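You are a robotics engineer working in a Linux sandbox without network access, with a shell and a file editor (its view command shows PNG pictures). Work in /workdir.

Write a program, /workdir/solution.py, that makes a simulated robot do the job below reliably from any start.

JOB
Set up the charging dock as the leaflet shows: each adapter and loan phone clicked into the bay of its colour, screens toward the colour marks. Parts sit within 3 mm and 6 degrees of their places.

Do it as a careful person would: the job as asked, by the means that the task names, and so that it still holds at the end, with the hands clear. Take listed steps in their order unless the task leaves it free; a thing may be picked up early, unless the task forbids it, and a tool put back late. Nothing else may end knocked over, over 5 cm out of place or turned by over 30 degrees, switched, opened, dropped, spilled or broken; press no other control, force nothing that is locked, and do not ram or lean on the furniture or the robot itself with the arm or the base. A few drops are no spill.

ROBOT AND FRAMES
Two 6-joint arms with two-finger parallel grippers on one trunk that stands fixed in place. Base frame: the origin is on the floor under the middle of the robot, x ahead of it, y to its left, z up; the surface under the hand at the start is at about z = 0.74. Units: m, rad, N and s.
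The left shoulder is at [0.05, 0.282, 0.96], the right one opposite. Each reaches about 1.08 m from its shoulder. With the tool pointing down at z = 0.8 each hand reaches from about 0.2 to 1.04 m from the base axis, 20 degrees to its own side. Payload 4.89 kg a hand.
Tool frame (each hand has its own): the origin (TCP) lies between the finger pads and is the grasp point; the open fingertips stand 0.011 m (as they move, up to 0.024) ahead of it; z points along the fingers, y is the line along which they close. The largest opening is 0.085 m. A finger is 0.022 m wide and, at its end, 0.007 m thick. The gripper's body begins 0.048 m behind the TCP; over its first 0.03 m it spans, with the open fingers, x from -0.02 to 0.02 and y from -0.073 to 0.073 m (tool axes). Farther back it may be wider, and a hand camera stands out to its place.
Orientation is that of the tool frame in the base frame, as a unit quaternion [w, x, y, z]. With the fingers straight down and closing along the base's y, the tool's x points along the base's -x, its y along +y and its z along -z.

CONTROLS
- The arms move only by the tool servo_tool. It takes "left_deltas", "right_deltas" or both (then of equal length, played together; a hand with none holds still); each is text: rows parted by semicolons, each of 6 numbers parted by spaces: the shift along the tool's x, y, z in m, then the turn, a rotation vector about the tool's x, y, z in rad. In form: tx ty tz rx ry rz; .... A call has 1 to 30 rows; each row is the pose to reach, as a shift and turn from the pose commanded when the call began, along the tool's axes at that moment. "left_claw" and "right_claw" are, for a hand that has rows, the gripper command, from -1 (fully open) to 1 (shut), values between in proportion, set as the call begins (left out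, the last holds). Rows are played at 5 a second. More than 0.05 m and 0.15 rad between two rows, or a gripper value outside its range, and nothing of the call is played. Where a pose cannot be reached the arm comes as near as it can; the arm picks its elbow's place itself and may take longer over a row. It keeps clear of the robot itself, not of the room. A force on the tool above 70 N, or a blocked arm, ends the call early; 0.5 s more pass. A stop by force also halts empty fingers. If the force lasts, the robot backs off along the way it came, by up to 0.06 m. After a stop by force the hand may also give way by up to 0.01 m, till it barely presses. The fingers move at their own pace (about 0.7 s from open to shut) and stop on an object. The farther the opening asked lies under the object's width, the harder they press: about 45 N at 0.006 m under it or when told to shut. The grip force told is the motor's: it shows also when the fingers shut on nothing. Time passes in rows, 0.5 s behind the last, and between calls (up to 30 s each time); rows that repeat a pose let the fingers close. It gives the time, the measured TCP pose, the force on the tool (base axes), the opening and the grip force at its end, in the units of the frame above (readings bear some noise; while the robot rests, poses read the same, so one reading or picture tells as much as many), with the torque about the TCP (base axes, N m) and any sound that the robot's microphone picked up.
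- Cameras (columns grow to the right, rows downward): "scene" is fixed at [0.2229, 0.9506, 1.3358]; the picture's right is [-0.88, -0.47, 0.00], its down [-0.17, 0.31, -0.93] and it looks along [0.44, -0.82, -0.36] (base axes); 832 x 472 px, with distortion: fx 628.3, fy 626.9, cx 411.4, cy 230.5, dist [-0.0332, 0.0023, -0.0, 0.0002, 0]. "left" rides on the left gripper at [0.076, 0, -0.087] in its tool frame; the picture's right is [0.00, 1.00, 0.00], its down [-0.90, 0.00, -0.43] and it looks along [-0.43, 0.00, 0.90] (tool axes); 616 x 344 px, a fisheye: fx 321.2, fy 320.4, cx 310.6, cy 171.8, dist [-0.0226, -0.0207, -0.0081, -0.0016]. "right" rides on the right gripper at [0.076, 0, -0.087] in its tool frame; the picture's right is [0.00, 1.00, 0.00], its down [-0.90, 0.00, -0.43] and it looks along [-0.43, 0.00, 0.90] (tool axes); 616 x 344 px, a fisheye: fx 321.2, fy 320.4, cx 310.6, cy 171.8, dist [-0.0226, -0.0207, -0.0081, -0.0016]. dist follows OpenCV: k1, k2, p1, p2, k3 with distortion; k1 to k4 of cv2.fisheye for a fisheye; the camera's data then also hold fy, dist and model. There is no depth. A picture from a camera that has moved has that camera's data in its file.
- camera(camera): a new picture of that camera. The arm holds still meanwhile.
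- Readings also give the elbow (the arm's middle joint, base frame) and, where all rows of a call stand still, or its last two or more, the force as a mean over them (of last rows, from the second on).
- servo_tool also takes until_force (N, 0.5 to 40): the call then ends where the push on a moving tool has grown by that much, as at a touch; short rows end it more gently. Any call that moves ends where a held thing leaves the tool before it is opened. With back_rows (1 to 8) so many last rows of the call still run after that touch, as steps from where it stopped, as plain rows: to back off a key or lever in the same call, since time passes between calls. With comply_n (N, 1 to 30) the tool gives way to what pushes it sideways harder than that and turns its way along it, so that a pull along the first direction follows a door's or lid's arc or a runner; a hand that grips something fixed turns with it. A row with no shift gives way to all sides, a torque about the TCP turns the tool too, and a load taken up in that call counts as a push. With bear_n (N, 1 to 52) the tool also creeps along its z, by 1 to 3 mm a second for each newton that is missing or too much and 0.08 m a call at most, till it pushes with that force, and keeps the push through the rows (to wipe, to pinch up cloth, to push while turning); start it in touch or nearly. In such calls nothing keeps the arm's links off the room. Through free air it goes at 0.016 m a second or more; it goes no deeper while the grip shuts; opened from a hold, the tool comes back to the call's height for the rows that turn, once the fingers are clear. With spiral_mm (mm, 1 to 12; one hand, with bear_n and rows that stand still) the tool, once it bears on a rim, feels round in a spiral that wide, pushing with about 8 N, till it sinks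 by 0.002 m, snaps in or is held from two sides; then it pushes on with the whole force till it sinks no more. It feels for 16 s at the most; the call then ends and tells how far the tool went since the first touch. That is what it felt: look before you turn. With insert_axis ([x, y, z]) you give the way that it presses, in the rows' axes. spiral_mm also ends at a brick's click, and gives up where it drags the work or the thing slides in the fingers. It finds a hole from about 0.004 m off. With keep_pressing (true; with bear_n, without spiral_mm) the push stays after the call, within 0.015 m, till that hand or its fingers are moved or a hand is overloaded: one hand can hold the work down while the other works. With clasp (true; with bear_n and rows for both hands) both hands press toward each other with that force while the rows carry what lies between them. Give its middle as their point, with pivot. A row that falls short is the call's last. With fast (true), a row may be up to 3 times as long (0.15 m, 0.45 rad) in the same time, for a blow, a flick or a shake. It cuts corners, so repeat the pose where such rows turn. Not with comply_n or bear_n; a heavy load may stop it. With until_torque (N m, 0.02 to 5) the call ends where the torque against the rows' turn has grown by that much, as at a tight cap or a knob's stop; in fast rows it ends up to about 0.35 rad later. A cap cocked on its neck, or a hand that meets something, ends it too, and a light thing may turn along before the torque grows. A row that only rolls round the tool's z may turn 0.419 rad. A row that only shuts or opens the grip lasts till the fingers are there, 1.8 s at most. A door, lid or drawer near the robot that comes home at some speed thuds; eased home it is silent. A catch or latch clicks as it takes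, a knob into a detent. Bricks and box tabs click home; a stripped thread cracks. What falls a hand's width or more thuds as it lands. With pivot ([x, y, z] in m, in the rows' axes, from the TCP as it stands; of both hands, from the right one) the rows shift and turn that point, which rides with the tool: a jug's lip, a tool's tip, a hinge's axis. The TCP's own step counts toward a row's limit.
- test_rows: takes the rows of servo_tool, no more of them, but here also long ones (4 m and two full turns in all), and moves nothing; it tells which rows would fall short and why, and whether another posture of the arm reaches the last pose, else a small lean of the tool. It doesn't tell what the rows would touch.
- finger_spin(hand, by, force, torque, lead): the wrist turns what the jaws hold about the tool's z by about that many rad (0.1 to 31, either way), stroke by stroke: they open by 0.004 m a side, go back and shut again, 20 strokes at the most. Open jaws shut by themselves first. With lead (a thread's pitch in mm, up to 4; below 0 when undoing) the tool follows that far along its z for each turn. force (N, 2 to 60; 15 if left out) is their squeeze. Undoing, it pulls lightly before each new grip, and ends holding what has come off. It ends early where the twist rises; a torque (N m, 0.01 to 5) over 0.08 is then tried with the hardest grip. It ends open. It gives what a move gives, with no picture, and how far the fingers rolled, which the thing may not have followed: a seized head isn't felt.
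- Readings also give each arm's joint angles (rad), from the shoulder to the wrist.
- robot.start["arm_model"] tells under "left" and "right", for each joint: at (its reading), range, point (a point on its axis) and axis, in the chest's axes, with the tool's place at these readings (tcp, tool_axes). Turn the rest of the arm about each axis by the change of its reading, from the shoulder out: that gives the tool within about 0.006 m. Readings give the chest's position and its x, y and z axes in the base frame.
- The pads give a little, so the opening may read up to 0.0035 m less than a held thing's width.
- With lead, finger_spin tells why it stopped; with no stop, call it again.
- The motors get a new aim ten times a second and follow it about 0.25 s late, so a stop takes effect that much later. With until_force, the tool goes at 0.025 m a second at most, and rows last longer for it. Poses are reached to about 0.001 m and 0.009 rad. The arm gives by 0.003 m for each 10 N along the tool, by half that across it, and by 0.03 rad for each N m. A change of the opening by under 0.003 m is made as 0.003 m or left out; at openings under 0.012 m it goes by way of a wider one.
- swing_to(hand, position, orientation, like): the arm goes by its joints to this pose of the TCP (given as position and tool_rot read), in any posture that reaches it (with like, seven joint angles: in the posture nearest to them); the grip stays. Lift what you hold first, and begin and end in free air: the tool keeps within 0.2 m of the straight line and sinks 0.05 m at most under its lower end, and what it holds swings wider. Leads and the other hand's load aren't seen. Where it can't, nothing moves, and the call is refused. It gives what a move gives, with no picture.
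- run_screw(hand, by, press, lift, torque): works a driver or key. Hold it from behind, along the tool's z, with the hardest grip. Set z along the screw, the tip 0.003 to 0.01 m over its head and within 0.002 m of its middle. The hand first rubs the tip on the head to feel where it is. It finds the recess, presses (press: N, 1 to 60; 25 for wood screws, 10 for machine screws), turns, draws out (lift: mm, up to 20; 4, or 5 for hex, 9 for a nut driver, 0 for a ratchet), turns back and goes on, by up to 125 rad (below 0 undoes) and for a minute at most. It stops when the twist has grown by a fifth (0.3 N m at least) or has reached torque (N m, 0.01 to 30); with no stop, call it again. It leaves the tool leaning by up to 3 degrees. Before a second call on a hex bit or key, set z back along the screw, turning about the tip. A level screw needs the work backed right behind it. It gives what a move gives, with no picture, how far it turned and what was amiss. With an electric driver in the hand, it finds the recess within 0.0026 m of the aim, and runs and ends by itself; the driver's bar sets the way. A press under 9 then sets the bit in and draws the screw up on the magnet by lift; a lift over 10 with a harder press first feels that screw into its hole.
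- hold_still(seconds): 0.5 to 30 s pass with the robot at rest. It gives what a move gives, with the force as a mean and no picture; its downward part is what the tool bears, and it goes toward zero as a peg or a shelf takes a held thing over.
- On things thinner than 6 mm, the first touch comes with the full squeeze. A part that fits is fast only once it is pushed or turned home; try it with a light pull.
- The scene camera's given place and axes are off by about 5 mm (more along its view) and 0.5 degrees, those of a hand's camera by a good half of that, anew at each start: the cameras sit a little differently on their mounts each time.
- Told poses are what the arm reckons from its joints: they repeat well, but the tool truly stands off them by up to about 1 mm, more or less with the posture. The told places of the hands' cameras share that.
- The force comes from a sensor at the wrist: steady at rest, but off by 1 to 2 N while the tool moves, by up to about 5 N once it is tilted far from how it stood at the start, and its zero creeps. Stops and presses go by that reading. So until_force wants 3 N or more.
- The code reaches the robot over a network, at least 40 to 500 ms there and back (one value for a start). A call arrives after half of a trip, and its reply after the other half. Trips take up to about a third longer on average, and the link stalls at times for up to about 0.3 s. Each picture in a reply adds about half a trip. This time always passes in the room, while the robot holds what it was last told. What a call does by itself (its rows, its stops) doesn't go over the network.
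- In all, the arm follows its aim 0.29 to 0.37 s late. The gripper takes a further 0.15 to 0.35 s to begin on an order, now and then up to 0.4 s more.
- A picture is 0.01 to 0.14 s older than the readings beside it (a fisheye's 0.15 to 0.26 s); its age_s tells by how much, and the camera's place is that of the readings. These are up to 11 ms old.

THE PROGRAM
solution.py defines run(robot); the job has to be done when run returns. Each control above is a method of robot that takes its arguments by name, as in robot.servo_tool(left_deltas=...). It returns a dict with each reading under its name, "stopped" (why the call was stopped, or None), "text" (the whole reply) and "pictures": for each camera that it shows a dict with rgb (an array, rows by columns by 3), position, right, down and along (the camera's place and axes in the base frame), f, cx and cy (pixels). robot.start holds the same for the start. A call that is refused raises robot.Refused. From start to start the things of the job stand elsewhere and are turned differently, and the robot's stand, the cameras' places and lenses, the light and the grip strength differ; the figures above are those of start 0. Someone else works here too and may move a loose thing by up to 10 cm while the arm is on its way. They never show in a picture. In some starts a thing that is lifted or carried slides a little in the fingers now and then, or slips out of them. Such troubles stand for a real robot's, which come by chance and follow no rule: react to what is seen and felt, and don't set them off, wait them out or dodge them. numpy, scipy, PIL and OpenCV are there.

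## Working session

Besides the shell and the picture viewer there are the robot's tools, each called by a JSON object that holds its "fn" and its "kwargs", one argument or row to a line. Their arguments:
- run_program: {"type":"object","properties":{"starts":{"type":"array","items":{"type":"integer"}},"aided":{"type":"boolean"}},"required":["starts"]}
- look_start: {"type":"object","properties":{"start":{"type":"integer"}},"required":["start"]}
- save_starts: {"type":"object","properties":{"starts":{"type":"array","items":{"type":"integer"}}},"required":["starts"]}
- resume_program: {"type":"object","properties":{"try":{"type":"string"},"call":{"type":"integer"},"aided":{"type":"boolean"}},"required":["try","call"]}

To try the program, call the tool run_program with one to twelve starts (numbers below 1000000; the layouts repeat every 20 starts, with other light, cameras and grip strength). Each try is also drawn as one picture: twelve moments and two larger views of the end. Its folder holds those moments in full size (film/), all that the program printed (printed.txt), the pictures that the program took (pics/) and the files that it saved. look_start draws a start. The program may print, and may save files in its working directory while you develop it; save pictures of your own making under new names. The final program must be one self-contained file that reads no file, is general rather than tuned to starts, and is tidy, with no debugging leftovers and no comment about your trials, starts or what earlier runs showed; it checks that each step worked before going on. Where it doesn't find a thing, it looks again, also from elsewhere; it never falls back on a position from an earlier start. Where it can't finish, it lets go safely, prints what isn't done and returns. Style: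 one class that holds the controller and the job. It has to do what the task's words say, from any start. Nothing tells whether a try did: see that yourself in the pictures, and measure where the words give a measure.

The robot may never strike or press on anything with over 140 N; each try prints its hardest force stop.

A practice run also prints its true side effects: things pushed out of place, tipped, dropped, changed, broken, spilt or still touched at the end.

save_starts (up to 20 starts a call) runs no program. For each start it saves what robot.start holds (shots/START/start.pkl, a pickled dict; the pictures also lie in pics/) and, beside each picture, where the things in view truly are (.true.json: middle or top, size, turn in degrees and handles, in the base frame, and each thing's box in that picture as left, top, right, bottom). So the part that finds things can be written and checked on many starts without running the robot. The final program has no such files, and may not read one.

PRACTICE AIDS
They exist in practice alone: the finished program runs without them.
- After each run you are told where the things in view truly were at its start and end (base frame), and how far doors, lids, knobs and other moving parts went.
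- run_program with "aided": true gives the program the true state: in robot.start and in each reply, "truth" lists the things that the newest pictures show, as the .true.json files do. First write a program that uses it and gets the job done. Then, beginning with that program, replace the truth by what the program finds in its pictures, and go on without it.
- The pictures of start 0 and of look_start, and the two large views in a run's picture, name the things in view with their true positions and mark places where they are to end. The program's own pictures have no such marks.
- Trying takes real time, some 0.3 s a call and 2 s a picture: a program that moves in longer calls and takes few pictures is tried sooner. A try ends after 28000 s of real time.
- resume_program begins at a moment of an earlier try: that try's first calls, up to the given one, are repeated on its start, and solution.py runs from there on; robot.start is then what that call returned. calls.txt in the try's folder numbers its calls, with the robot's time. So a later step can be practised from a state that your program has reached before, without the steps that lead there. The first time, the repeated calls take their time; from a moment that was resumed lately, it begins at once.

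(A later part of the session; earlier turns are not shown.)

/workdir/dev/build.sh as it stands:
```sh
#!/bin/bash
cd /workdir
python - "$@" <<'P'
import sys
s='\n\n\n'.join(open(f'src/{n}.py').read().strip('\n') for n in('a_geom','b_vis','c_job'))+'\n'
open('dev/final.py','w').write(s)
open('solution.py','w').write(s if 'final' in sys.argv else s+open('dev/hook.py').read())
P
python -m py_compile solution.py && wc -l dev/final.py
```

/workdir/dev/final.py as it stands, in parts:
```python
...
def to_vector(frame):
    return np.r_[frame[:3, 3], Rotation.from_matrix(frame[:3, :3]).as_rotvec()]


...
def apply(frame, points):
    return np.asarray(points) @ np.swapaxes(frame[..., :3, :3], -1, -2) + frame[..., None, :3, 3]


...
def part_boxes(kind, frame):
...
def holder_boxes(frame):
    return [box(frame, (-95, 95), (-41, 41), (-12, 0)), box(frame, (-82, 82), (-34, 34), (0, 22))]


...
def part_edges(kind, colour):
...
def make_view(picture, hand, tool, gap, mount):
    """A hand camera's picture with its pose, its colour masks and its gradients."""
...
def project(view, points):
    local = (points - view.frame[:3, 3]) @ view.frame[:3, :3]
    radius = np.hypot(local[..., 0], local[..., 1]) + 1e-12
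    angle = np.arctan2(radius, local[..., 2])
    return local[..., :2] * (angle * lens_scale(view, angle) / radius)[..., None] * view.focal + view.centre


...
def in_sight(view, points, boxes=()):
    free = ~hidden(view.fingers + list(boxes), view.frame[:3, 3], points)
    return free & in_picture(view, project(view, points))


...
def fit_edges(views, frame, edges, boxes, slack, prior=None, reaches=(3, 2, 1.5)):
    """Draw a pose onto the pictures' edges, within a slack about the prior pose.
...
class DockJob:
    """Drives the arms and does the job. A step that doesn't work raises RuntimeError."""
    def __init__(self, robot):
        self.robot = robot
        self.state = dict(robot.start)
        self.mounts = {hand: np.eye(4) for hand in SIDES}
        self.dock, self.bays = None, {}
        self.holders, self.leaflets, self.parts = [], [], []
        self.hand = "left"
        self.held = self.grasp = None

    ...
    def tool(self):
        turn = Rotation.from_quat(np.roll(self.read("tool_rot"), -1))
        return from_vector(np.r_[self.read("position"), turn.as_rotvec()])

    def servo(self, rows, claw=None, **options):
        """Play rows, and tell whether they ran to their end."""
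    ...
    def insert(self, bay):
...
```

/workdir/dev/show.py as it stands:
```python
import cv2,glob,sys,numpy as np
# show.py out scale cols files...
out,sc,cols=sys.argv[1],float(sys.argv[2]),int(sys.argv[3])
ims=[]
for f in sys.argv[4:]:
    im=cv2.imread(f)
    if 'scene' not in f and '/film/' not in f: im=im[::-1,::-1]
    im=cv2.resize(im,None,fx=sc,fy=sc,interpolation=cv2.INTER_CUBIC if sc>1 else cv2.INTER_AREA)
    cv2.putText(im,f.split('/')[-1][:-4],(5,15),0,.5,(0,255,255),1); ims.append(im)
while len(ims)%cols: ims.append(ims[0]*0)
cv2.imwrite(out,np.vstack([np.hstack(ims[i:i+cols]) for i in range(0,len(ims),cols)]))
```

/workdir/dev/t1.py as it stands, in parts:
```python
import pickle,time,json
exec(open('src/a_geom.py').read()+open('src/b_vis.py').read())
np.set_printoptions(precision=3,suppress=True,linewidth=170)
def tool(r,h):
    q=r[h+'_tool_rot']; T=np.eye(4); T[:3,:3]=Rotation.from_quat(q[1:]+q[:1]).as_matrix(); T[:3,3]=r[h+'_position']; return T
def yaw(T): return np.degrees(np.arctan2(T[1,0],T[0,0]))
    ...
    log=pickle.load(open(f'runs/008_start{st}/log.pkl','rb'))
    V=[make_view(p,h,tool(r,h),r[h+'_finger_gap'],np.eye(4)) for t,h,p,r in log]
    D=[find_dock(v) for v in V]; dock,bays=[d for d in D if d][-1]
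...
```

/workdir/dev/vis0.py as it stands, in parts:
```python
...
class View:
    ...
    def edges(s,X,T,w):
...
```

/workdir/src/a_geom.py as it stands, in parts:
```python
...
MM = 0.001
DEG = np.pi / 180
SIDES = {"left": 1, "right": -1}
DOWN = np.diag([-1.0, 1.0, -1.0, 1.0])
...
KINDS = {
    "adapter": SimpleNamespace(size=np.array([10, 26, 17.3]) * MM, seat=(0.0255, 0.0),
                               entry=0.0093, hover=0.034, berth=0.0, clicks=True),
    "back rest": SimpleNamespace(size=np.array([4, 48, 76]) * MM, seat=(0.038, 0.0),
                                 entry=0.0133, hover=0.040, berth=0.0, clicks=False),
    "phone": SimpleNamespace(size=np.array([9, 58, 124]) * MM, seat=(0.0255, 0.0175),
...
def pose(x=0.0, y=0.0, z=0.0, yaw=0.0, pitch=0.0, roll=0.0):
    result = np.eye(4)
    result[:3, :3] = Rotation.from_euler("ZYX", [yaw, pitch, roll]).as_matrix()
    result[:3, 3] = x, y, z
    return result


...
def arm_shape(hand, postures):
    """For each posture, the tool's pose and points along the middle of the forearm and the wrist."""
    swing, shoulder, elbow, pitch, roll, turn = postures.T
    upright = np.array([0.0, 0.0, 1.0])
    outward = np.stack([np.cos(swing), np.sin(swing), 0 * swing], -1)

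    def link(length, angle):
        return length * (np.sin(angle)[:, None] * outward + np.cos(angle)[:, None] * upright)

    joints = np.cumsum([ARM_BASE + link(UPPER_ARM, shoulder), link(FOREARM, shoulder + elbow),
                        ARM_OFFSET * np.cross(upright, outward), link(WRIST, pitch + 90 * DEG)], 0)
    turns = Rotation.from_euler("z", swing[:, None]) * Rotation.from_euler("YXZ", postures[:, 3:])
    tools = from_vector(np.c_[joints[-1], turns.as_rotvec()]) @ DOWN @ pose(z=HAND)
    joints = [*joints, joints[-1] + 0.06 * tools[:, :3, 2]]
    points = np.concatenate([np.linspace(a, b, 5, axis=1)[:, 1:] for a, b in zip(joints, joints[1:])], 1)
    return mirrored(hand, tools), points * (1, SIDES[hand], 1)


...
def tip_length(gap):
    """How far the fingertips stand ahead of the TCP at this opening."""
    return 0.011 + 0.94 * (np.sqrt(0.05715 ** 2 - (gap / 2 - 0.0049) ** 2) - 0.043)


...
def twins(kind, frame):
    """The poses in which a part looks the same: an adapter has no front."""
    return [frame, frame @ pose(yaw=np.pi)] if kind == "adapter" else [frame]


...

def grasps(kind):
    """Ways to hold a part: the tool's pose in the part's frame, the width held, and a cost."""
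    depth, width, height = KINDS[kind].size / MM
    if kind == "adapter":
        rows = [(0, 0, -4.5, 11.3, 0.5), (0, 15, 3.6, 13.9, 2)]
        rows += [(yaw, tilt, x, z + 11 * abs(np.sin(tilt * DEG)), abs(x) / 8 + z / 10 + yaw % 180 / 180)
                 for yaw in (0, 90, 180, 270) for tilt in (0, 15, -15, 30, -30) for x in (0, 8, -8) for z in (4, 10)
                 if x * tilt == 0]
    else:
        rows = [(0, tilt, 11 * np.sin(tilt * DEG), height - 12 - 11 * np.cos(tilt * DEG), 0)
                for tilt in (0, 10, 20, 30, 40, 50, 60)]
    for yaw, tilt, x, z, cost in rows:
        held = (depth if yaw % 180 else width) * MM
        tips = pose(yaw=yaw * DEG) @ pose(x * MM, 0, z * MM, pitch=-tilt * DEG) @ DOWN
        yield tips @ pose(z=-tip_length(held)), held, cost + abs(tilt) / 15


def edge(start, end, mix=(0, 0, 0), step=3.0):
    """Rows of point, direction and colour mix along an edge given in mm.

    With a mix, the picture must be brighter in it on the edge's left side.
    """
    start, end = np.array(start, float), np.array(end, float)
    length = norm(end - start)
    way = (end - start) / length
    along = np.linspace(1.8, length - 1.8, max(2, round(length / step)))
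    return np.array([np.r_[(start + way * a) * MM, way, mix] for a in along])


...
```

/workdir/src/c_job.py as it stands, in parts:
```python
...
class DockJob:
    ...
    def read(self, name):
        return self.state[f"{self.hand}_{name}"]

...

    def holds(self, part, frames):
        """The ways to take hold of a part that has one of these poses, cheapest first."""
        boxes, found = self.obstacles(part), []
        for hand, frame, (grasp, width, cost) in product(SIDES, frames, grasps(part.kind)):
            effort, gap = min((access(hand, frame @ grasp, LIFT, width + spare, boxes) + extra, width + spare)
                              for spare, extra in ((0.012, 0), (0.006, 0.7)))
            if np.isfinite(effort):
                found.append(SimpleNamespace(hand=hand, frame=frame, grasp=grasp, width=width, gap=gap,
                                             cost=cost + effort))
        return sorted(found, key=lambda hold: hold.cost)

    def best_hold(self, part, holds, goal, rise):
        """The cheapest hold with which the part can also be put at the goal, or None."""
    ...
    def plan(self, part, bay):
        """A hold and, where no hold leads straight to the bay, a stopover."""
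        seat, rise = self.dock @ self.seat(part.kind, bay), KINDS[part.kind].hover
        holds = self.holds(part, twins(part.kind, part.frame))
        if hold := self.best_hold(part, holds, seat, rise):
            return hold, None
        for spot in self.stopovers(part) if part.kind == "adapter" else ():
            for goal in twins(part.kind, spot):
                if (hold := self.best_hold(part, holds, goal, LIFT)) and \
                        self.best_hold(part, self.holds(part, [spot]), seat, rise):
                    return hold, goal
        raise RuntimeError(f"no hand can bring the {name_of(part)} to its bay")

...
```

```bash
cd /workdir && python - <<'E'
s=open('src/a_geom.py').read()
s=s.replace("np.cross(upright, outward)","np.cross(outward, upright)")
i=s.index('def grasps'); j=s.index('def edge(start')
s=s[:i]+'''def grasps(kind, seating):
    """Ways to hold a part, to seat it or only to move it: the tool's pose in its frame, the width held, a cost."""
    depth, width, height = KINDS[kind].size / MM
    if kind != "adapter":
        rows = [(0, tilt, 11 * np.sin(tilt * DEG), height - 12 - 11 * np.cos(tilt * DEG), 0)
                for tilt in (0, 10, 20, 30, 40, 50, 60)]
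    elif seating:
        rows = [(0, 0, -4.5, 11.3, 0), (0, 15, 3.6, 13.9, 2)]
    else:
        rows = [(yaw, tilt, x, z + 11 * abs(np.sin(tilt * DEG)), abs(x) / 8 + z / 10 + yaw / 180)
                for yaw in (0, 90) for tilt in (0, 15, -15, 30, -30) for x in (0, 8, -8) for z in (4, 10)
                if x * tilt == 0]
    for yaw, tilt, x, z, cost in rows:
        held = (depth if yaw % 180 else width) * MM
        tips = pose(yaw=yaw * DEG) @ pose(x * MM, 0, z * MM, pitch=-tilt * DEG) @ DOWN
        yield tips @ pose(z=-tip_length(held)), held, cost + abs(tilt) / 15


'''+s[j:]
open('src/a_geom.py','w').write(s)
s=open('src/c_job.py').read()
s=s.replace('''    def holds(self, part, frames):
        """The ways to take hold of a part that has one of these poses, cheapest first."""''','''    def holds(self, part, place, seating):
        """The ways to take hold of a part at this place, cheapest first."""''')
s=s.replace("product(SIDES, frames, grasps(part.kind))","product(SIDES, twins(part.kind, place), grasps(part.kind, seating))")
s=s.replace('''        holds = self.holds(part, twins(part.kind, part.frame))
        if hold := self.best_hold(part, holds, seat, rise):
            return hold, None
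''','''        if hold := self.best_hold(part, self.holds(part, part.frame, True), seat, rise):
            return hold, None
        holds = self.holds(part, part.frame, False)
''').replace("self.holds(part, [spot])","self.holds(part, spot, True)")
open('src/c_job.py','w').write(s)
E
dev/build.sh; python dev/t6.py
```

```text
957 dev/final.py
0  r0 l0 l0 r30> r0 | l10 r10 r0 r0 | l20 l0 l40 l10 | 1.2
1  l0 l0 l0 l0f> l0 | l0 l10 r10 r20 | l0 l0 l10 l0 | 1.0
2  l0 l0 r0 l0 | l0 r0 r0 r0 | l0 l0 l0 l0 | 0.7
3  l0 r0 l0 r0 | r0 r0 r10 r20 | l0 l0 l10 l0 | 0.6
4  r0 r0 r0 r0 | r0 r0 r0 r0 | r0 l0 r10 l0 | 0.6
5  l0 r0 l0 l0 | l0 r0 r10 r20 | l0 l0 l0 l0 | 0.6
6  l0 l0f> l0 l30> l0 r0f> r0 | l20 r30 r20 r20 | l10 l0 l20 l0 | 1.8
7  r0 r0 l0 l15 | r0 r0 r0 r10 | l0 l0 l0 l0 | 0.6
8  l0 l0 r0 r0 | r10 r0 r10 r20 | r10 l0 l30 l0 | 0.7
9  r0 r0 r0 l15 | r0 r0 r10 r20 | l0 l0 l0 l0 | 0.6
```

{"fn": "run_program", "kwargs": {
  "starts": [2],
  "aided": true
}}

```text
start 2: the program ran to its end; ended at 252 s after 155 calls; force stops 0; side effects: none; picture: runs/009_start2/film.png
truly, at the start (base frame, m): back rest middle [0.609, -0.264, 0.79], turned -83.0 degrees; back rest middle [0.657, -0.258, 0.79], turned -83.0 degrees; back rest middle [0.705, -0.252, 0.79], turned -83.0 degrees; back rest middle [0.752, -0.246, 0.79], turned -83.0 degrees; charging adapter middle [0.597, -0.014, 0.752], turned -152.0 degrees; loan phone middle [0.648, 0.322, 0.814], turned -102.0 degrees; charging adapter middle [0.892, 0.337, 0.752], turned 68.0 degrees; loan phone middle [0.742, 0.302, 0.814], turned -102.0 degrees; charging adapter middle [0.672, 0.026, 0.752], turned 132.0 degrees; loan phone middle [0.601, 0.331, 0.814], turned -102.0 degrees; charging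 adapter middle [0.647, 0.068, 0.752], turned 152.0 degrees; loan phone middle [0.695, 0.312, 0.814], turned -102.0 degrees; phone holder middle [0.671, 0.317, 0.757], turned -102.0 degrees; back rest holder middle [0.684, -0.254, 0.757], turned -83.0 degrees; red plug middle [0.556, -0.424, 0.746], turned 0.0 degrees; power supply middle [0.665, -0.455, 0.795], turned -90.0 degrees
truly, at the end (base frame, m): back rest middle [0.801, 0.182, 0.761], turned -89.0 degrees; back rest middle [0.657, -0.258, 0.79], turned -83.0 degrees; back rest middle [0.705, -0.252, 0.79], turned -83.0 degrees; back rest middle [0.752, -0.246, 0.79], turned -83.0 degrees; charging adapter middle [0.765, 0.182, 0.766], turned -90.0 degrees; loan phone middle [0.648, 0.322, 0.814], turned -102.0 degrees; charging adapter middle [0.765, 0.094, 0.766], turned 90.0 degrees; loan phone middle [0.742, 0.302, 0.814], turned -102.0 degrees; charging adapter middle [0.765, 0.006, 0.769], turned 90.0 degrees; loan phone middle [0.601, 0.331, 0.814], turned -102.0 degrees; charging adapter middle [0.765, -0.082, 0.766], turned 90.0 degrees; loan phone middle [0.695, 0.312, 0.814], turned -102.0 degrees; leaflet middle [0.938, 0.05, 0.873], turned -86.0 degrees; phone holder middle [0.671, 0.317, 0.757], turned -102.0 degrees; black plug middle [0.411, -0.436, 0.746], turned 0.0 degrees; red plug middle [0.556, -0.424, 0.746], turned 0.0 degrees
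 0.0941, 0.8199] [-1.2, -0.2, -0.3] 0.06  
#134 215.6 travel l  [0.6033, -0.2565, 0.9148] [-0.7, 0.2, -0.4] 0.06  
#135 216.9 travel l  [0.6114, -0.2629, 0.8716] [-1.0, 0.2, 0.7] 0.0597  
#136 pic left ['pick', 'see_part']
   see_part back rest [ 610.86 -263.36  751.77] [-0.85 -0.34 -0.1   0.01 -0.19  0.19] 0.68
#137 218.4 pick l  [0.6105, -0.2633, 0.8561] [-1.3, -0.4, 0.4] 0.0597  
#138 221.0 pick l {'until_force': 5} [0.6101, -0.2634, 0.8257] [-0.7, -0.3, 0.6] 0.0597  
#139 pic left ['pick', 'see_part']
   see_part back rest [ 607.78 -263.09  751.9 ] [-3.02  0.64  0.16 -0.03  1.28  0.24] 0.71
#140 222.2 pick l  [0.6081, -0.2633, 0.8261] [-0.4, -0.7, 0.8] 0.0597  
#141 224.2 pick l {'left_claw': 1.0} [0.6081, -0.2633, 0.8262] [-0.7, -0.4, 0.6] 0.0479  
#142 226.2 pick l  [0.6083, -0.2633, 0.8714] [-0.6, -0.4, -0.4] 0.0479  
#143 pic left ['install', 'pick']
   see_held back rest [-1.05  0.5   0.02 -0.01  0.44  0.02] 0.50
#144 228.2 travel l  [0.5904, -0.2467, 0.9616] [-1.0, -1.2, -0.8] 0.0479  
#145 233.3 travel l  [0.7774, 0.1804, 0.8654] [-0.2, -0.6, -0.4] 0.0479  
#146 pic left ['install', 'insert']
   see_held back rest [ 0.21  0.24 -0.01 -0.01  0.07  0.2 ] 0.47
   see_dock [-0.09  0.66 -0.    0.02 -0.01  0.1 ] 1.00
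#147 235.4 insert l {'until_force': 6} [0.7759, 0.181, 0.8458] [-0.5, -0.2, 0.6] 0.0479  
#148 pic left ['install', 'insert']
   see_held back rest [ 1.29  0.06 -0.08 -0.01 -0.75  0.11] 0.48
   see_dock [ 0.22  0.46  0.14  0.03 -0.01  0.08] 1.00
#149 236.8 insert l {'until_force': 6} [0.7758, 0.1809, 0.8429] [-0.5, -0.2, 2.0] 0.0479  
#150 238.5 insert l {'until_force': 6} [0.7758, 0.1807, 0.8429] [-0.5, -0.5, 1.1] 0.0479 stopped in row 6 (left hand): the force on the tool changed by as much as w 
#151 245.8 insert l {'bear_n': 12, 'spiral_mm': 3} [0.7799, 0.1829, 0.8279] [-1.4, 0.1, 1.6] 0.0479 stopped in row 10 (left hand): it sank and bears again, or is held from two ['the left tool went since the first touch: [0.0041, 0.0022, -0.0149]']
#152 248.1 insert l {'bear_n': 28} [0.781, 0.1828, 0.8276] [-4.2, 0.5, 27.3] 0.0479  
#153 250.3 open_to l {'left_claw': -0.3152941176470587} [0.7815, 0.183, 0.8278] [-1.2, 0.2, 0.6] 0.0566  
#154 251.8 release l  [0.7803, 0.1831, 0.858] [-1.6, -1.0, 0.1] 0.0566  
#155 pic left ['insert', 'see_part']
Stopped: the back rest is not where it was.








































END 251.8 {'adapter': [], 'back rest': ['red', 'yellow', 'green', 'white'], 'phone': ['red', 'yellow', 'green', 'white']}
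```

```bash
cd /workdir && sed -n '1,175p' runs/009_start2/printed.txt | grep -v " travel " | cut -c1-190; python dev/show.py dev/a.png 1 3 $(ls runs/009_start2/pics/*.png | tail -12)
```

```text
#3 pic right ['work', 'find_dock']
#5 pic right ['work', 'find_dock']
#7 pic right ['work', 'find_dock']
#9 pic right ['work', 'find_dock']
#11 pic right ['survey', 'calibrate']
#13 pic right ['survey', 'calibrate']
#15 pic right ['survey', 'calibrate']
#17 pic right ['survey', 'calibrate']
#19 pic right ['survey', 'calibrate']
   mount [ 2.2   0.67  1.51 -0.22  0.12 -0.17] [738.85  49.77 753.8   -0.     0.     0.19]
#21 pic right ['survey', 'scan']
#23 pic right ['survey', 'scan']
#25 pic right ['survey', 'scan']
#27 pic right ['survey', 'scan']
#30 pic left ['survey', 'calibrate']
#32 pic left ['survey', 'calibrate']
#34 pic left ['survey', 'calibrate']
#36 pic left ['survey', 'calibrate']
#38 pic left ['survey', 'calibrate']
   mount [-0.36  0.68  2.48  0.18  0.14 -0.02] [738.79  49.37 752.09   0.02   0.01  -0.01]
#40 pic left ['survey', 'scan']
#42 pic left ['survey', 'scan']
#44 pic left ['survey', 'scan']
#46 pic left ['survey', 'scan']
   stock 2 1 [('back rest', [612.0, -263.0, 752.0, 0.0, -0.0, 7.0]), ('back rest', [659.0, -257.0, 752.0, 0.0, -0.0, 8.0]), ('back rest', [708.0, -251.0, 751.0, 0.0, -1.0, 7.0]), ('back rest
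== PLAN red adapter red left w 0.026000000000000002 0.038000000000000006 cost 0.07 [-4.5   0.   35.06  0.    0.    0.  ]  0.0s
#47 67.0 open_to l {'left_claw': 0.10588235294117643} [0.6375, 0.36, 1.0496] [-1.4, -1.5, -0.6] 0.038  
#49 pic left ['pick', 'see_part']
   see_part red adapter [596.63 -14.53 739.88] [ 1.03 -0.32 -0.11  0.   -0.56 -0.65] 0.70
#50 72.0 pick l  [0.5943, -0.01, 0.8052] [0.1, 0.1, 0.7] 0.038  
#51 74.6 pick l {'until_force': 5} [0.5942, -0.01, 0.7746] [-0.2, -0.3, 0.7] 0.038  
#52 pic left ['pick', 'see_part']
   see_part red adapter [596.34 -14.45 739.82] [-0.2  -0.22 -0.06 -0.01 -0.05  1.06] 0.66
#53 75.8 pick l  [0.594, -0.0101, 0.7747] [-0.8, -0.1, 0.3] 0.038  
#54 77.2 pick l {'left_claw': 1.0} [0.594, -0.0101, 0.7747] [-0.8, 0.0, 0.4] 0.0258  
#55 79.1 pick l  [0.5941, -0.0101, 0.8195] [0.3, 0.1, 0.4] 0.0258  
#56 pic left ['install', 'pick']
   see_held red adapter [ 0.04  0.32 -0.12  0.   -0.2  -0.09] 0.58
#58 pic left ['install', 'insert']
   see_held red adapter [-0.44 -0.25 -0.13  0.   -0.11 -0.04] 0.82
   see_dock [ 0.02  0.42 -0.05  0.04 -0.01  0.04] 1.00
#59 84.8 insert l {'until_force': 6} [0.7601, 0.1811, 0.8029] [-0.7, 0.0, 0.3] 0.0258  
#60 pic left ['install', 'insert']
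   see_held red adapter [ 0.09 -0.32 -0.08  0.01 -0.09 -0.09] 0.78
   see_dock [ 0.14  0.19  0.27  0.03 -0.02  0.05] 1.00
#61 86.1 insert l {'until_force': 6} [0.761, 0.1822, 0.7991] [-0.3, -1.3, 0.2] 0.0258  
#62 88.4 insert l {'until_force': 6} [0.7604, 0.1819, 0.7954] [-0.6, -0.5, 1.2] 0.0258 stopped in row 9 (left hand): the force on the tool changed by as much as w 
#63 95.0 insert l {'bear_n': 12, 'spiral_mm': 3} [0.7594, 0.182, 0.7933] [1.5, -0.9, 1.4] 0.0258 stopped in row 10 (left hand): it sank and bears again, or is held from two ['the left tool w
#64 97.3 insert l {'bear_n': 28} [0.7592, 0.1818, 0.7878] [-9.0, 1.5, 28.8] 0.0258  ['heard: snap']
#65 99.5 open_to l {'left_claw': 0.2047058823529413} [0.7592, 0.1818, 0.788] [-0.7, 0.2, 0.3] 0.0334  
#66 101.2 release l  [0.7598, 0.1819, 0.8192] [-1.2, 0.1, 0.1] 0.0338  
#67 pic left ['insert', 'see_part']
   see_part red adapter [765.04 181.29 752.68] [ 0.74 -0.26  0.01  0.02  0.03 -0.1 ] 0.96
== PLAN white adapter white right w 0.026000000000000002 0.038000000000000006 cost 0.13 [-4.5   0.   35.06  0.    0.    0.  ]  0.0s
#70 108.0 open_to r {'right_claw': 0.10588235294117643} [0.4206, -0.3799, 1.0607] [0.3, 0.5, 0.8] 0.038  
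#72 pic right ['pick', 'see_part']
   see_part white adapter [646.46  68.71 739.94] [ 0.82  1.8  -0.05 -0.04 -0.34 -6.45] 0.93
#73 114.9 pick r  [0.6444, 0.0648, 0.8057] [0.2, 0.0, 0.7] 0.038  
#74 117.5 pick r {'until_force': 5} [0.644, 0.0636, 0.7744] [0.0, 0.4, 0.9] 0.038  
#75 pic right ['pick', 'see_part']
   see_part white adapter [646.68  68.37 739.79] [-0.2  -0.35 -0.16  0.03 -0.35  0.2 ] 0.86
#76 118.7 pick r  [0.645, 0.0641, 0.7755] [0.5, -0.1, 0.9] 0.038  
#77 120.1 pick r {'right_claw': 1.0} [0.6445, 0.065, 0.7757] [0.1, -0.3, 0.9] 0.0258  
#78 122.0 pick r  [0.6447, 0.0644, 0.8199] [0.4, 0.0, 0.2] 0.0258  
#79 pic right ['install', 'pick']
   see_held white adapter [ 0.05  0.3  -0.04 -0.    0.17 -0.02] 0.58
#81 pic right ['install', 'insert']
   see_held white adapter [ 0.1  -0.11 -0.15  0.   -0.06 -0.06] 0.58
   see_dock [-0.05  0.78  1.   -0.   -0.02  0.2 ] 0.97
#82 127.9 insert r {'until_force': 6} [0.7605, -0.082, 0.8044] [0.2, 0.1, 1.0] 0.0258  
#83 pic right ['install', 'insert']
   see_held white adapter [ 0.29 -0.19 -0.11  0.   -0.01 -0.02] 0.60
   see_dock [ 0.33  0.64  1.12 -0.02 -0.02  0.15] 0.93
#84 129.2 insert r {'until_force': 6} [0.7615, -0.0814, 0.8012] [-0.2, 0.4, 0.9] 0.0258  
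#85 131.7 insert r {'until_force': 6} [0.7616, -0.0822, 0.796] [0.7, 0.4, 2.5] 0.0258 stopped in row 10 (right hand): the force on the tool changed by as much as 
#86 134.0 insert r {'bear_n': 28} [0.7613, -0.0821, 0.7889] [-8.3, -3.1, 28.9] 0.0258  ['heard: snap']
#87 136.2 open_to r {'right_claw': 0.2047058823529413} [0.7613, -0.0821, 0.7891] [0.0, 0.4, 0.9] 0.0338  
#88 137.9 release r  [0.7609, -0.0823, 0.8204] [0.0, -0.1, 0.3] 0.0338  
#89 pic right ['insert', 'see_part']
   see_part white adapter [764.99 -82.34 752.75] [-0.69 -0.17  0.07 -0.01 -0.08  0.85] 0.71
== PLAN green adapter green right w 0.026000000000000002 0.038000000000000006 cost 0.05 [-4.5   0.   35.06  0.    0.    0.  ]  0.0s
#90 139.2 open_to r {'right_claw': 0.10588235294117643} [0.7609, -0.0823, 0.8204] [0.1, -0.1, 0.2] 0.038  
#92 pic right ['pick', 'see_part']
   see_part green adapter [671.66  25.71 739.88] [-1.1   1.11 -0.11  0.01 -0.35  0.89] 0.97
#93 142.9 pick r  [0.6684, 0.0218, 0.8044] [0.4, 0.1, 0.7] 0.0376  
#94 145.4 pick r {'until_force': 5} [0.6677, 0.0224, 0.774] [0.2, -0.2, 0.9] 0.0376  
#95 pic right ['pick', 'see_part']
   see_part green adapter [672.    26.22 739.72] [ 0.59  0.15 -0.16  0.01 -0.39  0.42] 0.89
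#96 146.7 pick r  [0.6689, 0.0232, 0.7755] [0.2, 0.1, 0.6] 0.038  
#97 148.0 pick r {'right_claw': 1.0} [0.6689, 0.0231, 0.7755] [0.1, 0.1, 0.9] 0.0258  
#98 149.9 pick r  [0.6687, 0.0233, 0.8202] [0.2, 0.3, 0.1] 0.0258  
#99 pic right ['install', 'pick']
   see_held green adapter [-0.19  0.3  -0.04 -0.    0.14  0.01] 0.51
#101 pic right ['install', 'insert']
   see_held green adapter [ 0.   -0.37 -0.14  0.01 -0.11 -0.12] 0.75
   see_dock [ 0.37  0.23  1.37  0.01 -0.02  0.2 ] 0.99
#102 154.8 insert r {'until_force': 6} [0.761, 0.0057, 0.8049] [-0.1, 0.2, 0.8] 0.0258  
#103 pic right ['install', 'insert']
   see_held green adapter [ 0.08 -0.04 -0.02  0.   -0.1  -0.08] 0.83
   see_dock [ 0.36  0.31  1.3   0.   -0.02  0.21] 1.00
#104 156.3 insert r {'until_force': 6} [0.7611, 0.0057, 0.8008] [0.2, 0.3, 0.8] 0.0258  
#105 158.9 insert r {'until_force': 6} [0.7617, 0.0057, 0.7961] [0.9, 0.7, 1.6] 0.0258 stopped in row 10 (right hand): the force on the tool changed by as much as 
#106 161.2 insert r {'bear_n': 28} [0.7614, 0.0057, 0.7926] [-5.6, -2.5, 27.0] 0.0258  
#107 163.8 open_to r {'right_claw': 0.2047058823529413} [0.7613, 0.0057, 0.7926] [0.1, 0.3, 0.8] 0.0338  
#108 165.4 release r  [0.7611, 0.0061, 0.8231] [-0.1, 0.2, 0.3] 0.0338  
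#109 pic right ['insert', 'see_part']
   see_part green adapter [765.73   5.66 756.66] [ 0.18  0.04  0.06  0.01 -0.18 -0.45] 0.82
== PLAN yellow adapter yellow left w 0.026000000000000002 0.038000000000000006 cost -0.30 [-4.5   0.   35.06  0.    0.    0.  ]  0.0s
#111 171.8 open_to l {'left_claw': 0.10588235294117643} [0.4199, 0.3793, 1.0606] [-0.5, 0.0, -0.1] 0.0376  
#113 pic left ['pick', 'see_part']
   see_part yellow adapter [891.81 336.11 739.89] [ 0.42 -0.36 -0.1  -0.02 -0.68 -3.09] 0.90
#114 177.7 pick l  [0.8866, 0.3389, 0.805] [-1.3, 0.0, 0.2] 0.0376  
#115 180.2 pick l {'until_force': 5} [0.8871, 0.3383, 0.7748] [-1.1, 0.6, 0.4] 0.0376  
#116 pic left ['pick', 'see_part']
   see_part yellow adapter [891.53 336.55 739.74] [-0.43  0.29 -0.15 -0.02 -0.7  -0.28] 0.66
#117 181.5 pick l  [0.8871, 0.3383, 0.7748] [-1.0, 0.4, 0.6] 0.0376  
#118 183.0 pick l {'left_claw': 1.0} [0.8867, 0.3384, 0.7748] [-0.4, 0.3, 1.9] 0.0258  
#119 184.9 pick l  [0.8868, 0.3381, 0.8196] [-0.9, -0.2, -0.5] 0.0258  
#120 pic left ['install', 'pick']
   see_held yellow adapter [-0.15  0.17 -0.11  0.   -0.23 -0.02] 0.49
#123 pic left ['install', 'insert']
   see_held yellow adapter [-0.28 -0.19 -0.04  0.    0.13 -0.  ] 0.68
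   see_dock [ 0.13  0.29  0.08  0.02 -0.02  0.05] 1.00
#124 192.3 insert l {'until_force': 6} [0.7617, 0.0938, 0.8027] [-0.8, -1.2, -0.1] 0.0258  
#125 pic left ['install', 'insert']
   see_held yellow adapter [-0.05 -0.09 -0.03  0.    0.17  0.02] 0.75
   see_dock [-0.16  0.28  0.34  0.03 -0.02  0.02] 1.00
#126 193.5 insert l {'until_force': 6} [0.7598, 0.0938, 0.7991] [-0.5, -0.2, 0.5] 0.0258  
#127 195.9 insert l {'until_force': 6} [0.7603, 0.0936, 0.7956] [0.2, -0.1, 2.0] 0.0258 stopped in row 9 (left hand): the force on the tool changed by as much as w 
#128 204.3 insert l {'bear_n': 12, 'spiral_mm': 3} [0.7594, 0.0942, 0.7928] [0.8, 0.0, 1.4] 0.0258 stopped in row 10 (left hand): it sank and bears again, or is held from two ['the left tool
#129 206.6 insert l {'bear_n': 28} [0.7595, 0.0937, 0.7881] [-8.9, 3.2, 28.3] 0.0258  ['heard: snap']
#130 208.8 open_to l {'left_claw': 0.2047058823529413} [0.7594, 0.0937, 0.7883] [-0.6, 0.5, 0.8] 0.0334  
#131 210.5 release l  [0.7602, 0.0941, 0.8199] [-1.1, -0.4, -0.6] 0.0334  
#132 pic left ['insert', 'see_part']
   see_part yellow adapter [764.57  93.62 752.84] [ 0.23  0.06 -0.03  0.    0.12 -0.48] 0.94
== PLAN back rest red left w 0.048 0.06 cost 0.38 [ 0.    0.   74.21  0.    0.    0.  ]  0.0s
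#133 212.2 open_to l {'left_claw': -0.4117647058823528} [0.7602, 0.0941, 0.8199] [-1.2, -0.2, -0.3] 0.06  
```

View /workdir/dev/a.png

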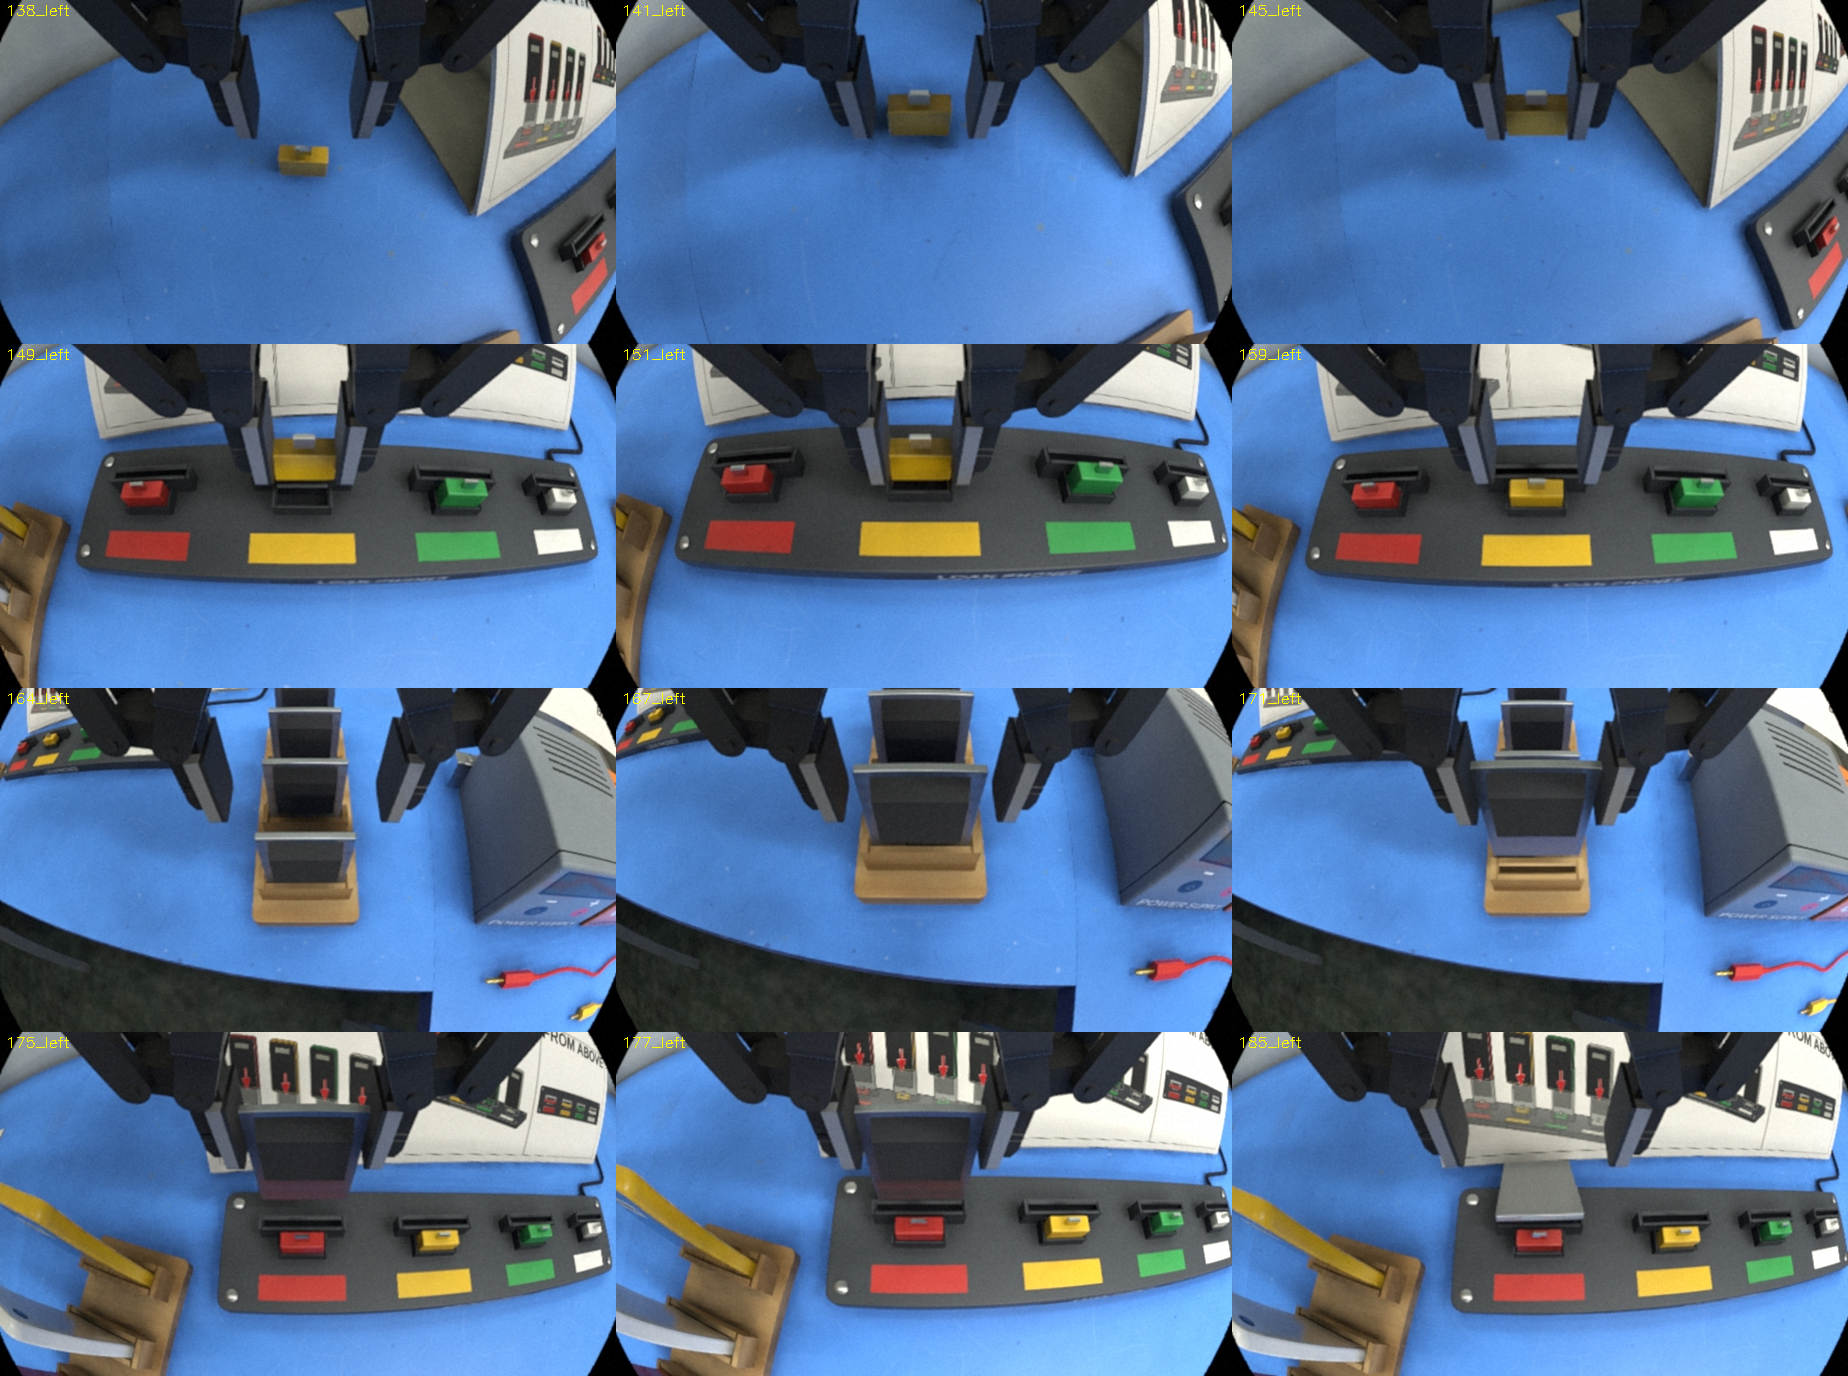

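```bash
cd /workdir && sed -n '102,108p' runs/009_start2/calls.txt | cut -c1-150; cp dev/final.py solution.py; cat >> solution.py <<'E'
def run(robot):
    j=DockJob(robot); j.hand='right'
    def show(t): print(t,j.read('position'),j.read('force'),j.read('wrist_torque'),j.read('tool_rot'),j.read('grasp_force'),[l for l in j.state['text'].split('\n') if 'heard' in l])
    for i in range(26):
        j.servo([[0,0,.001,0,0,0]]*2); show(i)
        if j.read('force')[2]>42: break
E
```

```text
102 154.8 s servo_tool
103 154.9 s camera
104 156.3 s servo_tool
105 158.9 s servo_tool
106 161.2 s servo_tool
107 163.8 s servo_tool
108 165.4 s servo_tool
```

{"fn": "resume_program", "kwargs": {
  "try": "009_start2",
  "call": 104
}}

```text
start 2: the program ran to its end; ended at 186 s after 26 calls; force stops 0; side effects: ld adapter green is still touched; picture: runs/010_start2/film.png
truly, at the start (base frame, m): back rest middle [0.609, -0.264, 0.79], turned -83.0 degrees; back rest middle [0.657, -0.258, 0.79], turned -83.0 degrees; back rest middle [0.705, -0.252, 0.79], turned -83.0 degrees; back rest middle [0.752, -0.246, 0.79], turned -83.0 degrees; charging adapter middle [0.597, -0.014, 0.752], turned -152.0 degrees; loan phone middle [0.648, 0.322, 0.814], turned -102.0 degrees; charging adapter middle [0.892, 0.337, 0.752], turned 68.0 degrees; loan phone middle [0.742, 0.302, 0.814], turned -102.0 degrees; charging adapter middle [0.672, 0.026, 0.752], turned 132.0 degrees; loan phone middle [0.601, 0.331, 0.814], turned -102.0 degrees; charging adapter middle [0.647, 0.068, 0.752], turned 152.0 degrees; loan phone middle [0.695, 0.312, 0.814], turned -102.0 degrees; phone holder middle [0.671, 0.317, 0.757], turned -102.0 degrees; back rest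 holder middle [0.684, -0.254, 0.757], turned -83.0 degrees; red plug middle [0.556, -0.424, 0.746], turned 0.0 degrees; power supply middle [0.665, -0.455, 0.795], turned -90.0 degrees
truly, at the end (base frame, m): back rest middle [0.609, -0.264, 0.79], turned -83.0 degrees; back rest middle [0.657, -0.258, 0.79], turned -83.0 degrees; back rest middle [0.705, -0.252, 0.79], turned -83.0 degrees; back rest middle [0.752, -0.246, 0.79], turned -83.0 degrees; charging adapter middle [0.765, 0.182, 0.766], turned -90.0 degrees; loan phone middle [0.648, 0.322, 0.814], turned -102.0 degrees; charging adapter middle [0.892, 0.337, 0.752], turned 68.0 degrees; loan phone middle [0.742, 0.302, 0.814], turned -102.0 degrees; charging adapter middle [0.765, 0.006, 0.769], turned 90.0 degrees; loan phone middle [0.601, 0.331, 0.814], turned -102.0 degrees; charging adapter middle [0.765, -0.082, 0.766], turned 90.0 degrees; loan phone middle [0.695, 0.312, 0.814], turned -102.0 degrees; leaflet middle [0.938, 0.05, 0.873], turned -86.0 degrees; back rest holder middle [0.684, -0.254, 0.757], turned -83.0 degrees; phone holder middle [0.671, 0.317, 0.757], turned -102.0 degrees; thumb nut middle [0.44, 0.546, 0.747], turned -90.0 degrees
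9.9 []
1 [0.761, 0.0056, 0.7987] [0.0, 0.5, 1.0] [-0.05, 0.0, 0.05] [0.001, -0.004, 1.0, -0.001] 39.6 []
2 [0.7615, 0.0058, 0.7985] [1.8, 1.1, 2.9] [-0.04, -0.1, 0.03] [0.002, -0.005, 1.0, -0.001] 39.7 []
3 [0.7615, 0.0058, 0.7978] [3.2, 1.5, 4.4] [0.01, -0.11, 0.03] [0.003, -0.005, 1.0, -0.001] 40.0 []
4 [0.7614, 0.0058, 0.7977] [3.1, 1.9, 4.8] [-0.03, -0.13, 0.03] [0.004, -0.005, 1.0, 0.0] 40.2 []
5 [0.7615, 0.0058, 0.7963] [3.1, 1.4, 5.1] [0.0, -0.1, 0.06] [0.003, -0.005, 1.0, -0.001] 39.7 []
6 [0.7615, 0.0058, 0.796] [2.9, 1.7, 6.4] [-0.04, -0.12, 0.06] [0.003, -0.005, 1.0, 0.0] 39.8 []
7 [0.7615, 0.0058, 0.796] [3.1, 1.4, 7.0] [0.01, -0.07, 0.05] [0.003, -0.004, 1.0, 0.0] 39.5 []
8 [0.7615, 0.0058, 0.7959] [2.4, 1.3, 8.2] [0.0, -0.13, 0.05] [0.003, -0.005, 1.0, 0.0] 39.3 []
9 [0.7615, 0.0058, 0.7948] [2.3, 1.1, 8.8] [0.01, -0.13, 0.05] [0.003, -0.005, 1.0, 0.0] 39.9 []
10 [0.7615, 0.0058, 0.7945] [2.0, 1.0, 10.4] [-0.01, -0.12, 0.06] [0.003, -0.004, 1.0, 0.0] 40.0 []
11 [0.7615, 0.0059, 0.7941] [1.4, 0.8, 12.0] [-0.02, -0.12, 0.05] [0.003, -0.004, 1.0, 0.0] 39.6 []
12 [0.7615, 0.0059, 0.7939] [1.3, 0.7, 12.4] [-0.01, -0.11, 0.05] [0.003, -0.004, 1.0, 0.0] 39.8 []
13 [0.7615, 0.0059, 0.7936] [0.9, 0.5, 14.0] [-0.02, -0.1, 0.05] [0.003, -0.004, 1.0, 0.0] 39.5 []
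14 [0.7616, 0.0057, 0.793] [0.4, 0.2, 15.8] [-0.02, -0.09, 0.05] [0.004, -0.004, 1.0, 0.0] 39.8 []
15 [0.7616, 0.0057, 0.7925] [0.3, -0.1, 16.2] [0.0, -0.1, 0.06] [0.005, -0.004, 1.0, 0.0] 39.3 []
16 [0.7615, 0.0057, 0.7925] [-0.5, -0.3, 17.9] [-0.01, -0.11, 0.04] [0.005, -0.004, 1.0, 0.0] 39.7 []
17 [0.7615, 0.0057, 0.7925] [-1.9, -0.9, 20.8] [-0.09, -0.14, 0.08] [0.006, -0.004, 1.0, 0.0] 39.8 []
18 [0.7615, 0.0057, 0.7925] [-2.3, -1.2, 21.6] [0.02, -0.2, 0.03] [0.006, -0.004, 1.0, 0.0] 39.8 []
19 [0.7614, 0.0059, 0.7926] [-2.9, -1.5, 24.1] [-0.07, -0.09, 0.06] [0.007, -0.004, 1.0, 0.0] 39.3 []
20 [0.7614, 0.0059, 0.7926] [-4.1, -2.0, 25.8] [-0.07, -0.19, 0.03] [0.007, -0.004, 1.0, 0.0] 39.9 []
21 [0.7613, 0.0059, 0.7926] [-4.7, -2.1, 28.2] [-0.12, -0.13, 0.07] [0.007, -0.004, 1.0, 0.0] 39.1 []
22 [0.7613, 0.0059, 0.7926] [-5.0, -2.4, 29.2] [-0.05, -0.14, 0.04] [0.008, -0.004, 1.0, 0.0] 39.7 []
23 [0.7613, 0.0059, 0.7926] [-5.7, -2.8, 31.1] [-0.07, -0.1, 0.05] [0.008, -0.004, 1.0, 0.0] 39.7 []
24 [0.7613, 0.0059, 0.7926] [-6.9, -3.4, 33.5] [-0.09, -0.19, 0.05] [0.008, -0.004, 1.0, 0.0] 39.7 []
25 [0.7613, 0.0059, 0.7926] [-7.2, -3.4, 35.2] [-0.11, -0.11, 0.03] [0.009, -0.004, 1.0, 0.0] 39.8 []
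```

```bash
cd /workdir && cat > dev/lg.py <<'E'
import sys,time,pickle,glob,os; sys.path.insert(0,'dev')
from final import *
np.set_printoptions(precision=2,suppress=True,linewidth=190)
def vec(T): return to_vector(T)*np.repeat([1000,1/DEG],3)
def load(run):
    L=pickle.load(open(f'runs/{run}/log.pkl','rb'))
    F=sorted([f for f in glob.glob(f'runs/{run}/pics/*.png') if '/000_' not in f],key=lambda f:int(os.path.basename(f).split('_')[0]))
    assert len(F)==len(L),(len(F),len(L))
    for e,f in zip(L,F): e['file']=f
    return L
def view(e,mount=None):
    p=dict(e['pic']); p['rgb']=cv2.imread(e['file'])[...,::-1]
    return make_view(p,e['hand'],e['tool'],e['gap'],e['mount'] if mount is None else mount)
def job(e):
    j=DockJob(SimpleNamespace(start={})); j.dock,j.bays,j.holders,j.leaflets=e['dock'],e['bays'],e['holders'],e['leaflets']
    j.parts=[SimpleNamespace(**p) for p in e['parts']]; j.hand=h=e['hand']; j.mounts[h]=e['mount']
    j.held=j.parts[e['held'][0]] if e['held'] else None; j.grasp=e['grasp']
    j.state={h+'_position':e['tool'][:3,3],h+'_tool_rot':np.roll(Rotation.from_matrix(e['tool'][:3,:3]).as_quat(),1),h+'_finger_gap':e['gap']}
    return j
def crop(v,frame,edges,boxes,txt='',S=480,gain=1.3,zoom=1.25,gamma=1):
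    P3=apply(frame,edges[:,:3]); P=project(v,P3); ok=in_sight(v,P3,boxes)
    c=(P.min(0)+P.max(0))/2; ext=max((P.max(0)-P.min(0)).max()*zoom,40); s=S/ext
    A=np.array([[-s,0,S/2+s*c[0]],[0,-s,S/2+s*c[1]]])
    im=cv2.warpAffine(np.clip((v.image[...,::-1]/255*gain)**gamma*255,0,255).astype(np.uint8),A,(S,S),flags=cv2.INTER_CUBIC)
    for p in P[ok]: cv2.circle(im,tuple(np.rint(A@np.r_[p,1]).astype(int)),1,(255,0,255),-1)
    cv2.putText(im,txt,(5,15),0,.5,(0,255,255),1)
    return im
def sheet(ims,cols,f='dev/a.png'):
    ims=list(ims)
    while len(ims)%cols: ims.append(ims[0]*0)
    cv2.imwrite(f,np.vstack([np.hstack(ims[i:i+cols]) for i in range(0,len(ims),cols)]))
E
cat > dev/t8.py <<'E'
from lg import *
from t1 import tool
M,dock,bays=pickle.load(open('dev/m12.pkl','rb'))
log=[l for l in pickle.load(open('runs/004_start12/log.pkl','rb')) if l[0]=='rest']+pickle.load(open('runs/006_start12/log.pkl','rb'))[:4]
V=[make_view(p,h,tool(r,h),r[h+'_finger_gap'],M[h]) for t,h,p,r in log]
F=pose(.675,-.2525,.752,-12*DEG)@pose(.003,pitch=-1*DEG)
E=part_edges('back rest',None); B=holder_boxes(F@pose(.072,pitch=DEG))
G,q=fit_edges(V[:7],F,E,B+part_boxes('back rest',F),(3,3,1,1,2,3)); print(vec(inv(F)@G),q)
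ims=[crop(v,G,E,part_boxes('back rest',G),S=620,gamma=.6) for v in V[1:5]+V[6:7]]
G2=V[8].tool@inv(V[7].tool)@G
ims.append(crop(V[8],G2,E,part_boxes('back rest',G2),S=620,gamma=.6))
sheet(ims,3)
E
python dev/t8.py
```

```text
[ 0.363  0.23  -0.295  0.081  0.384 -0.266] 0.7227926078028748
```

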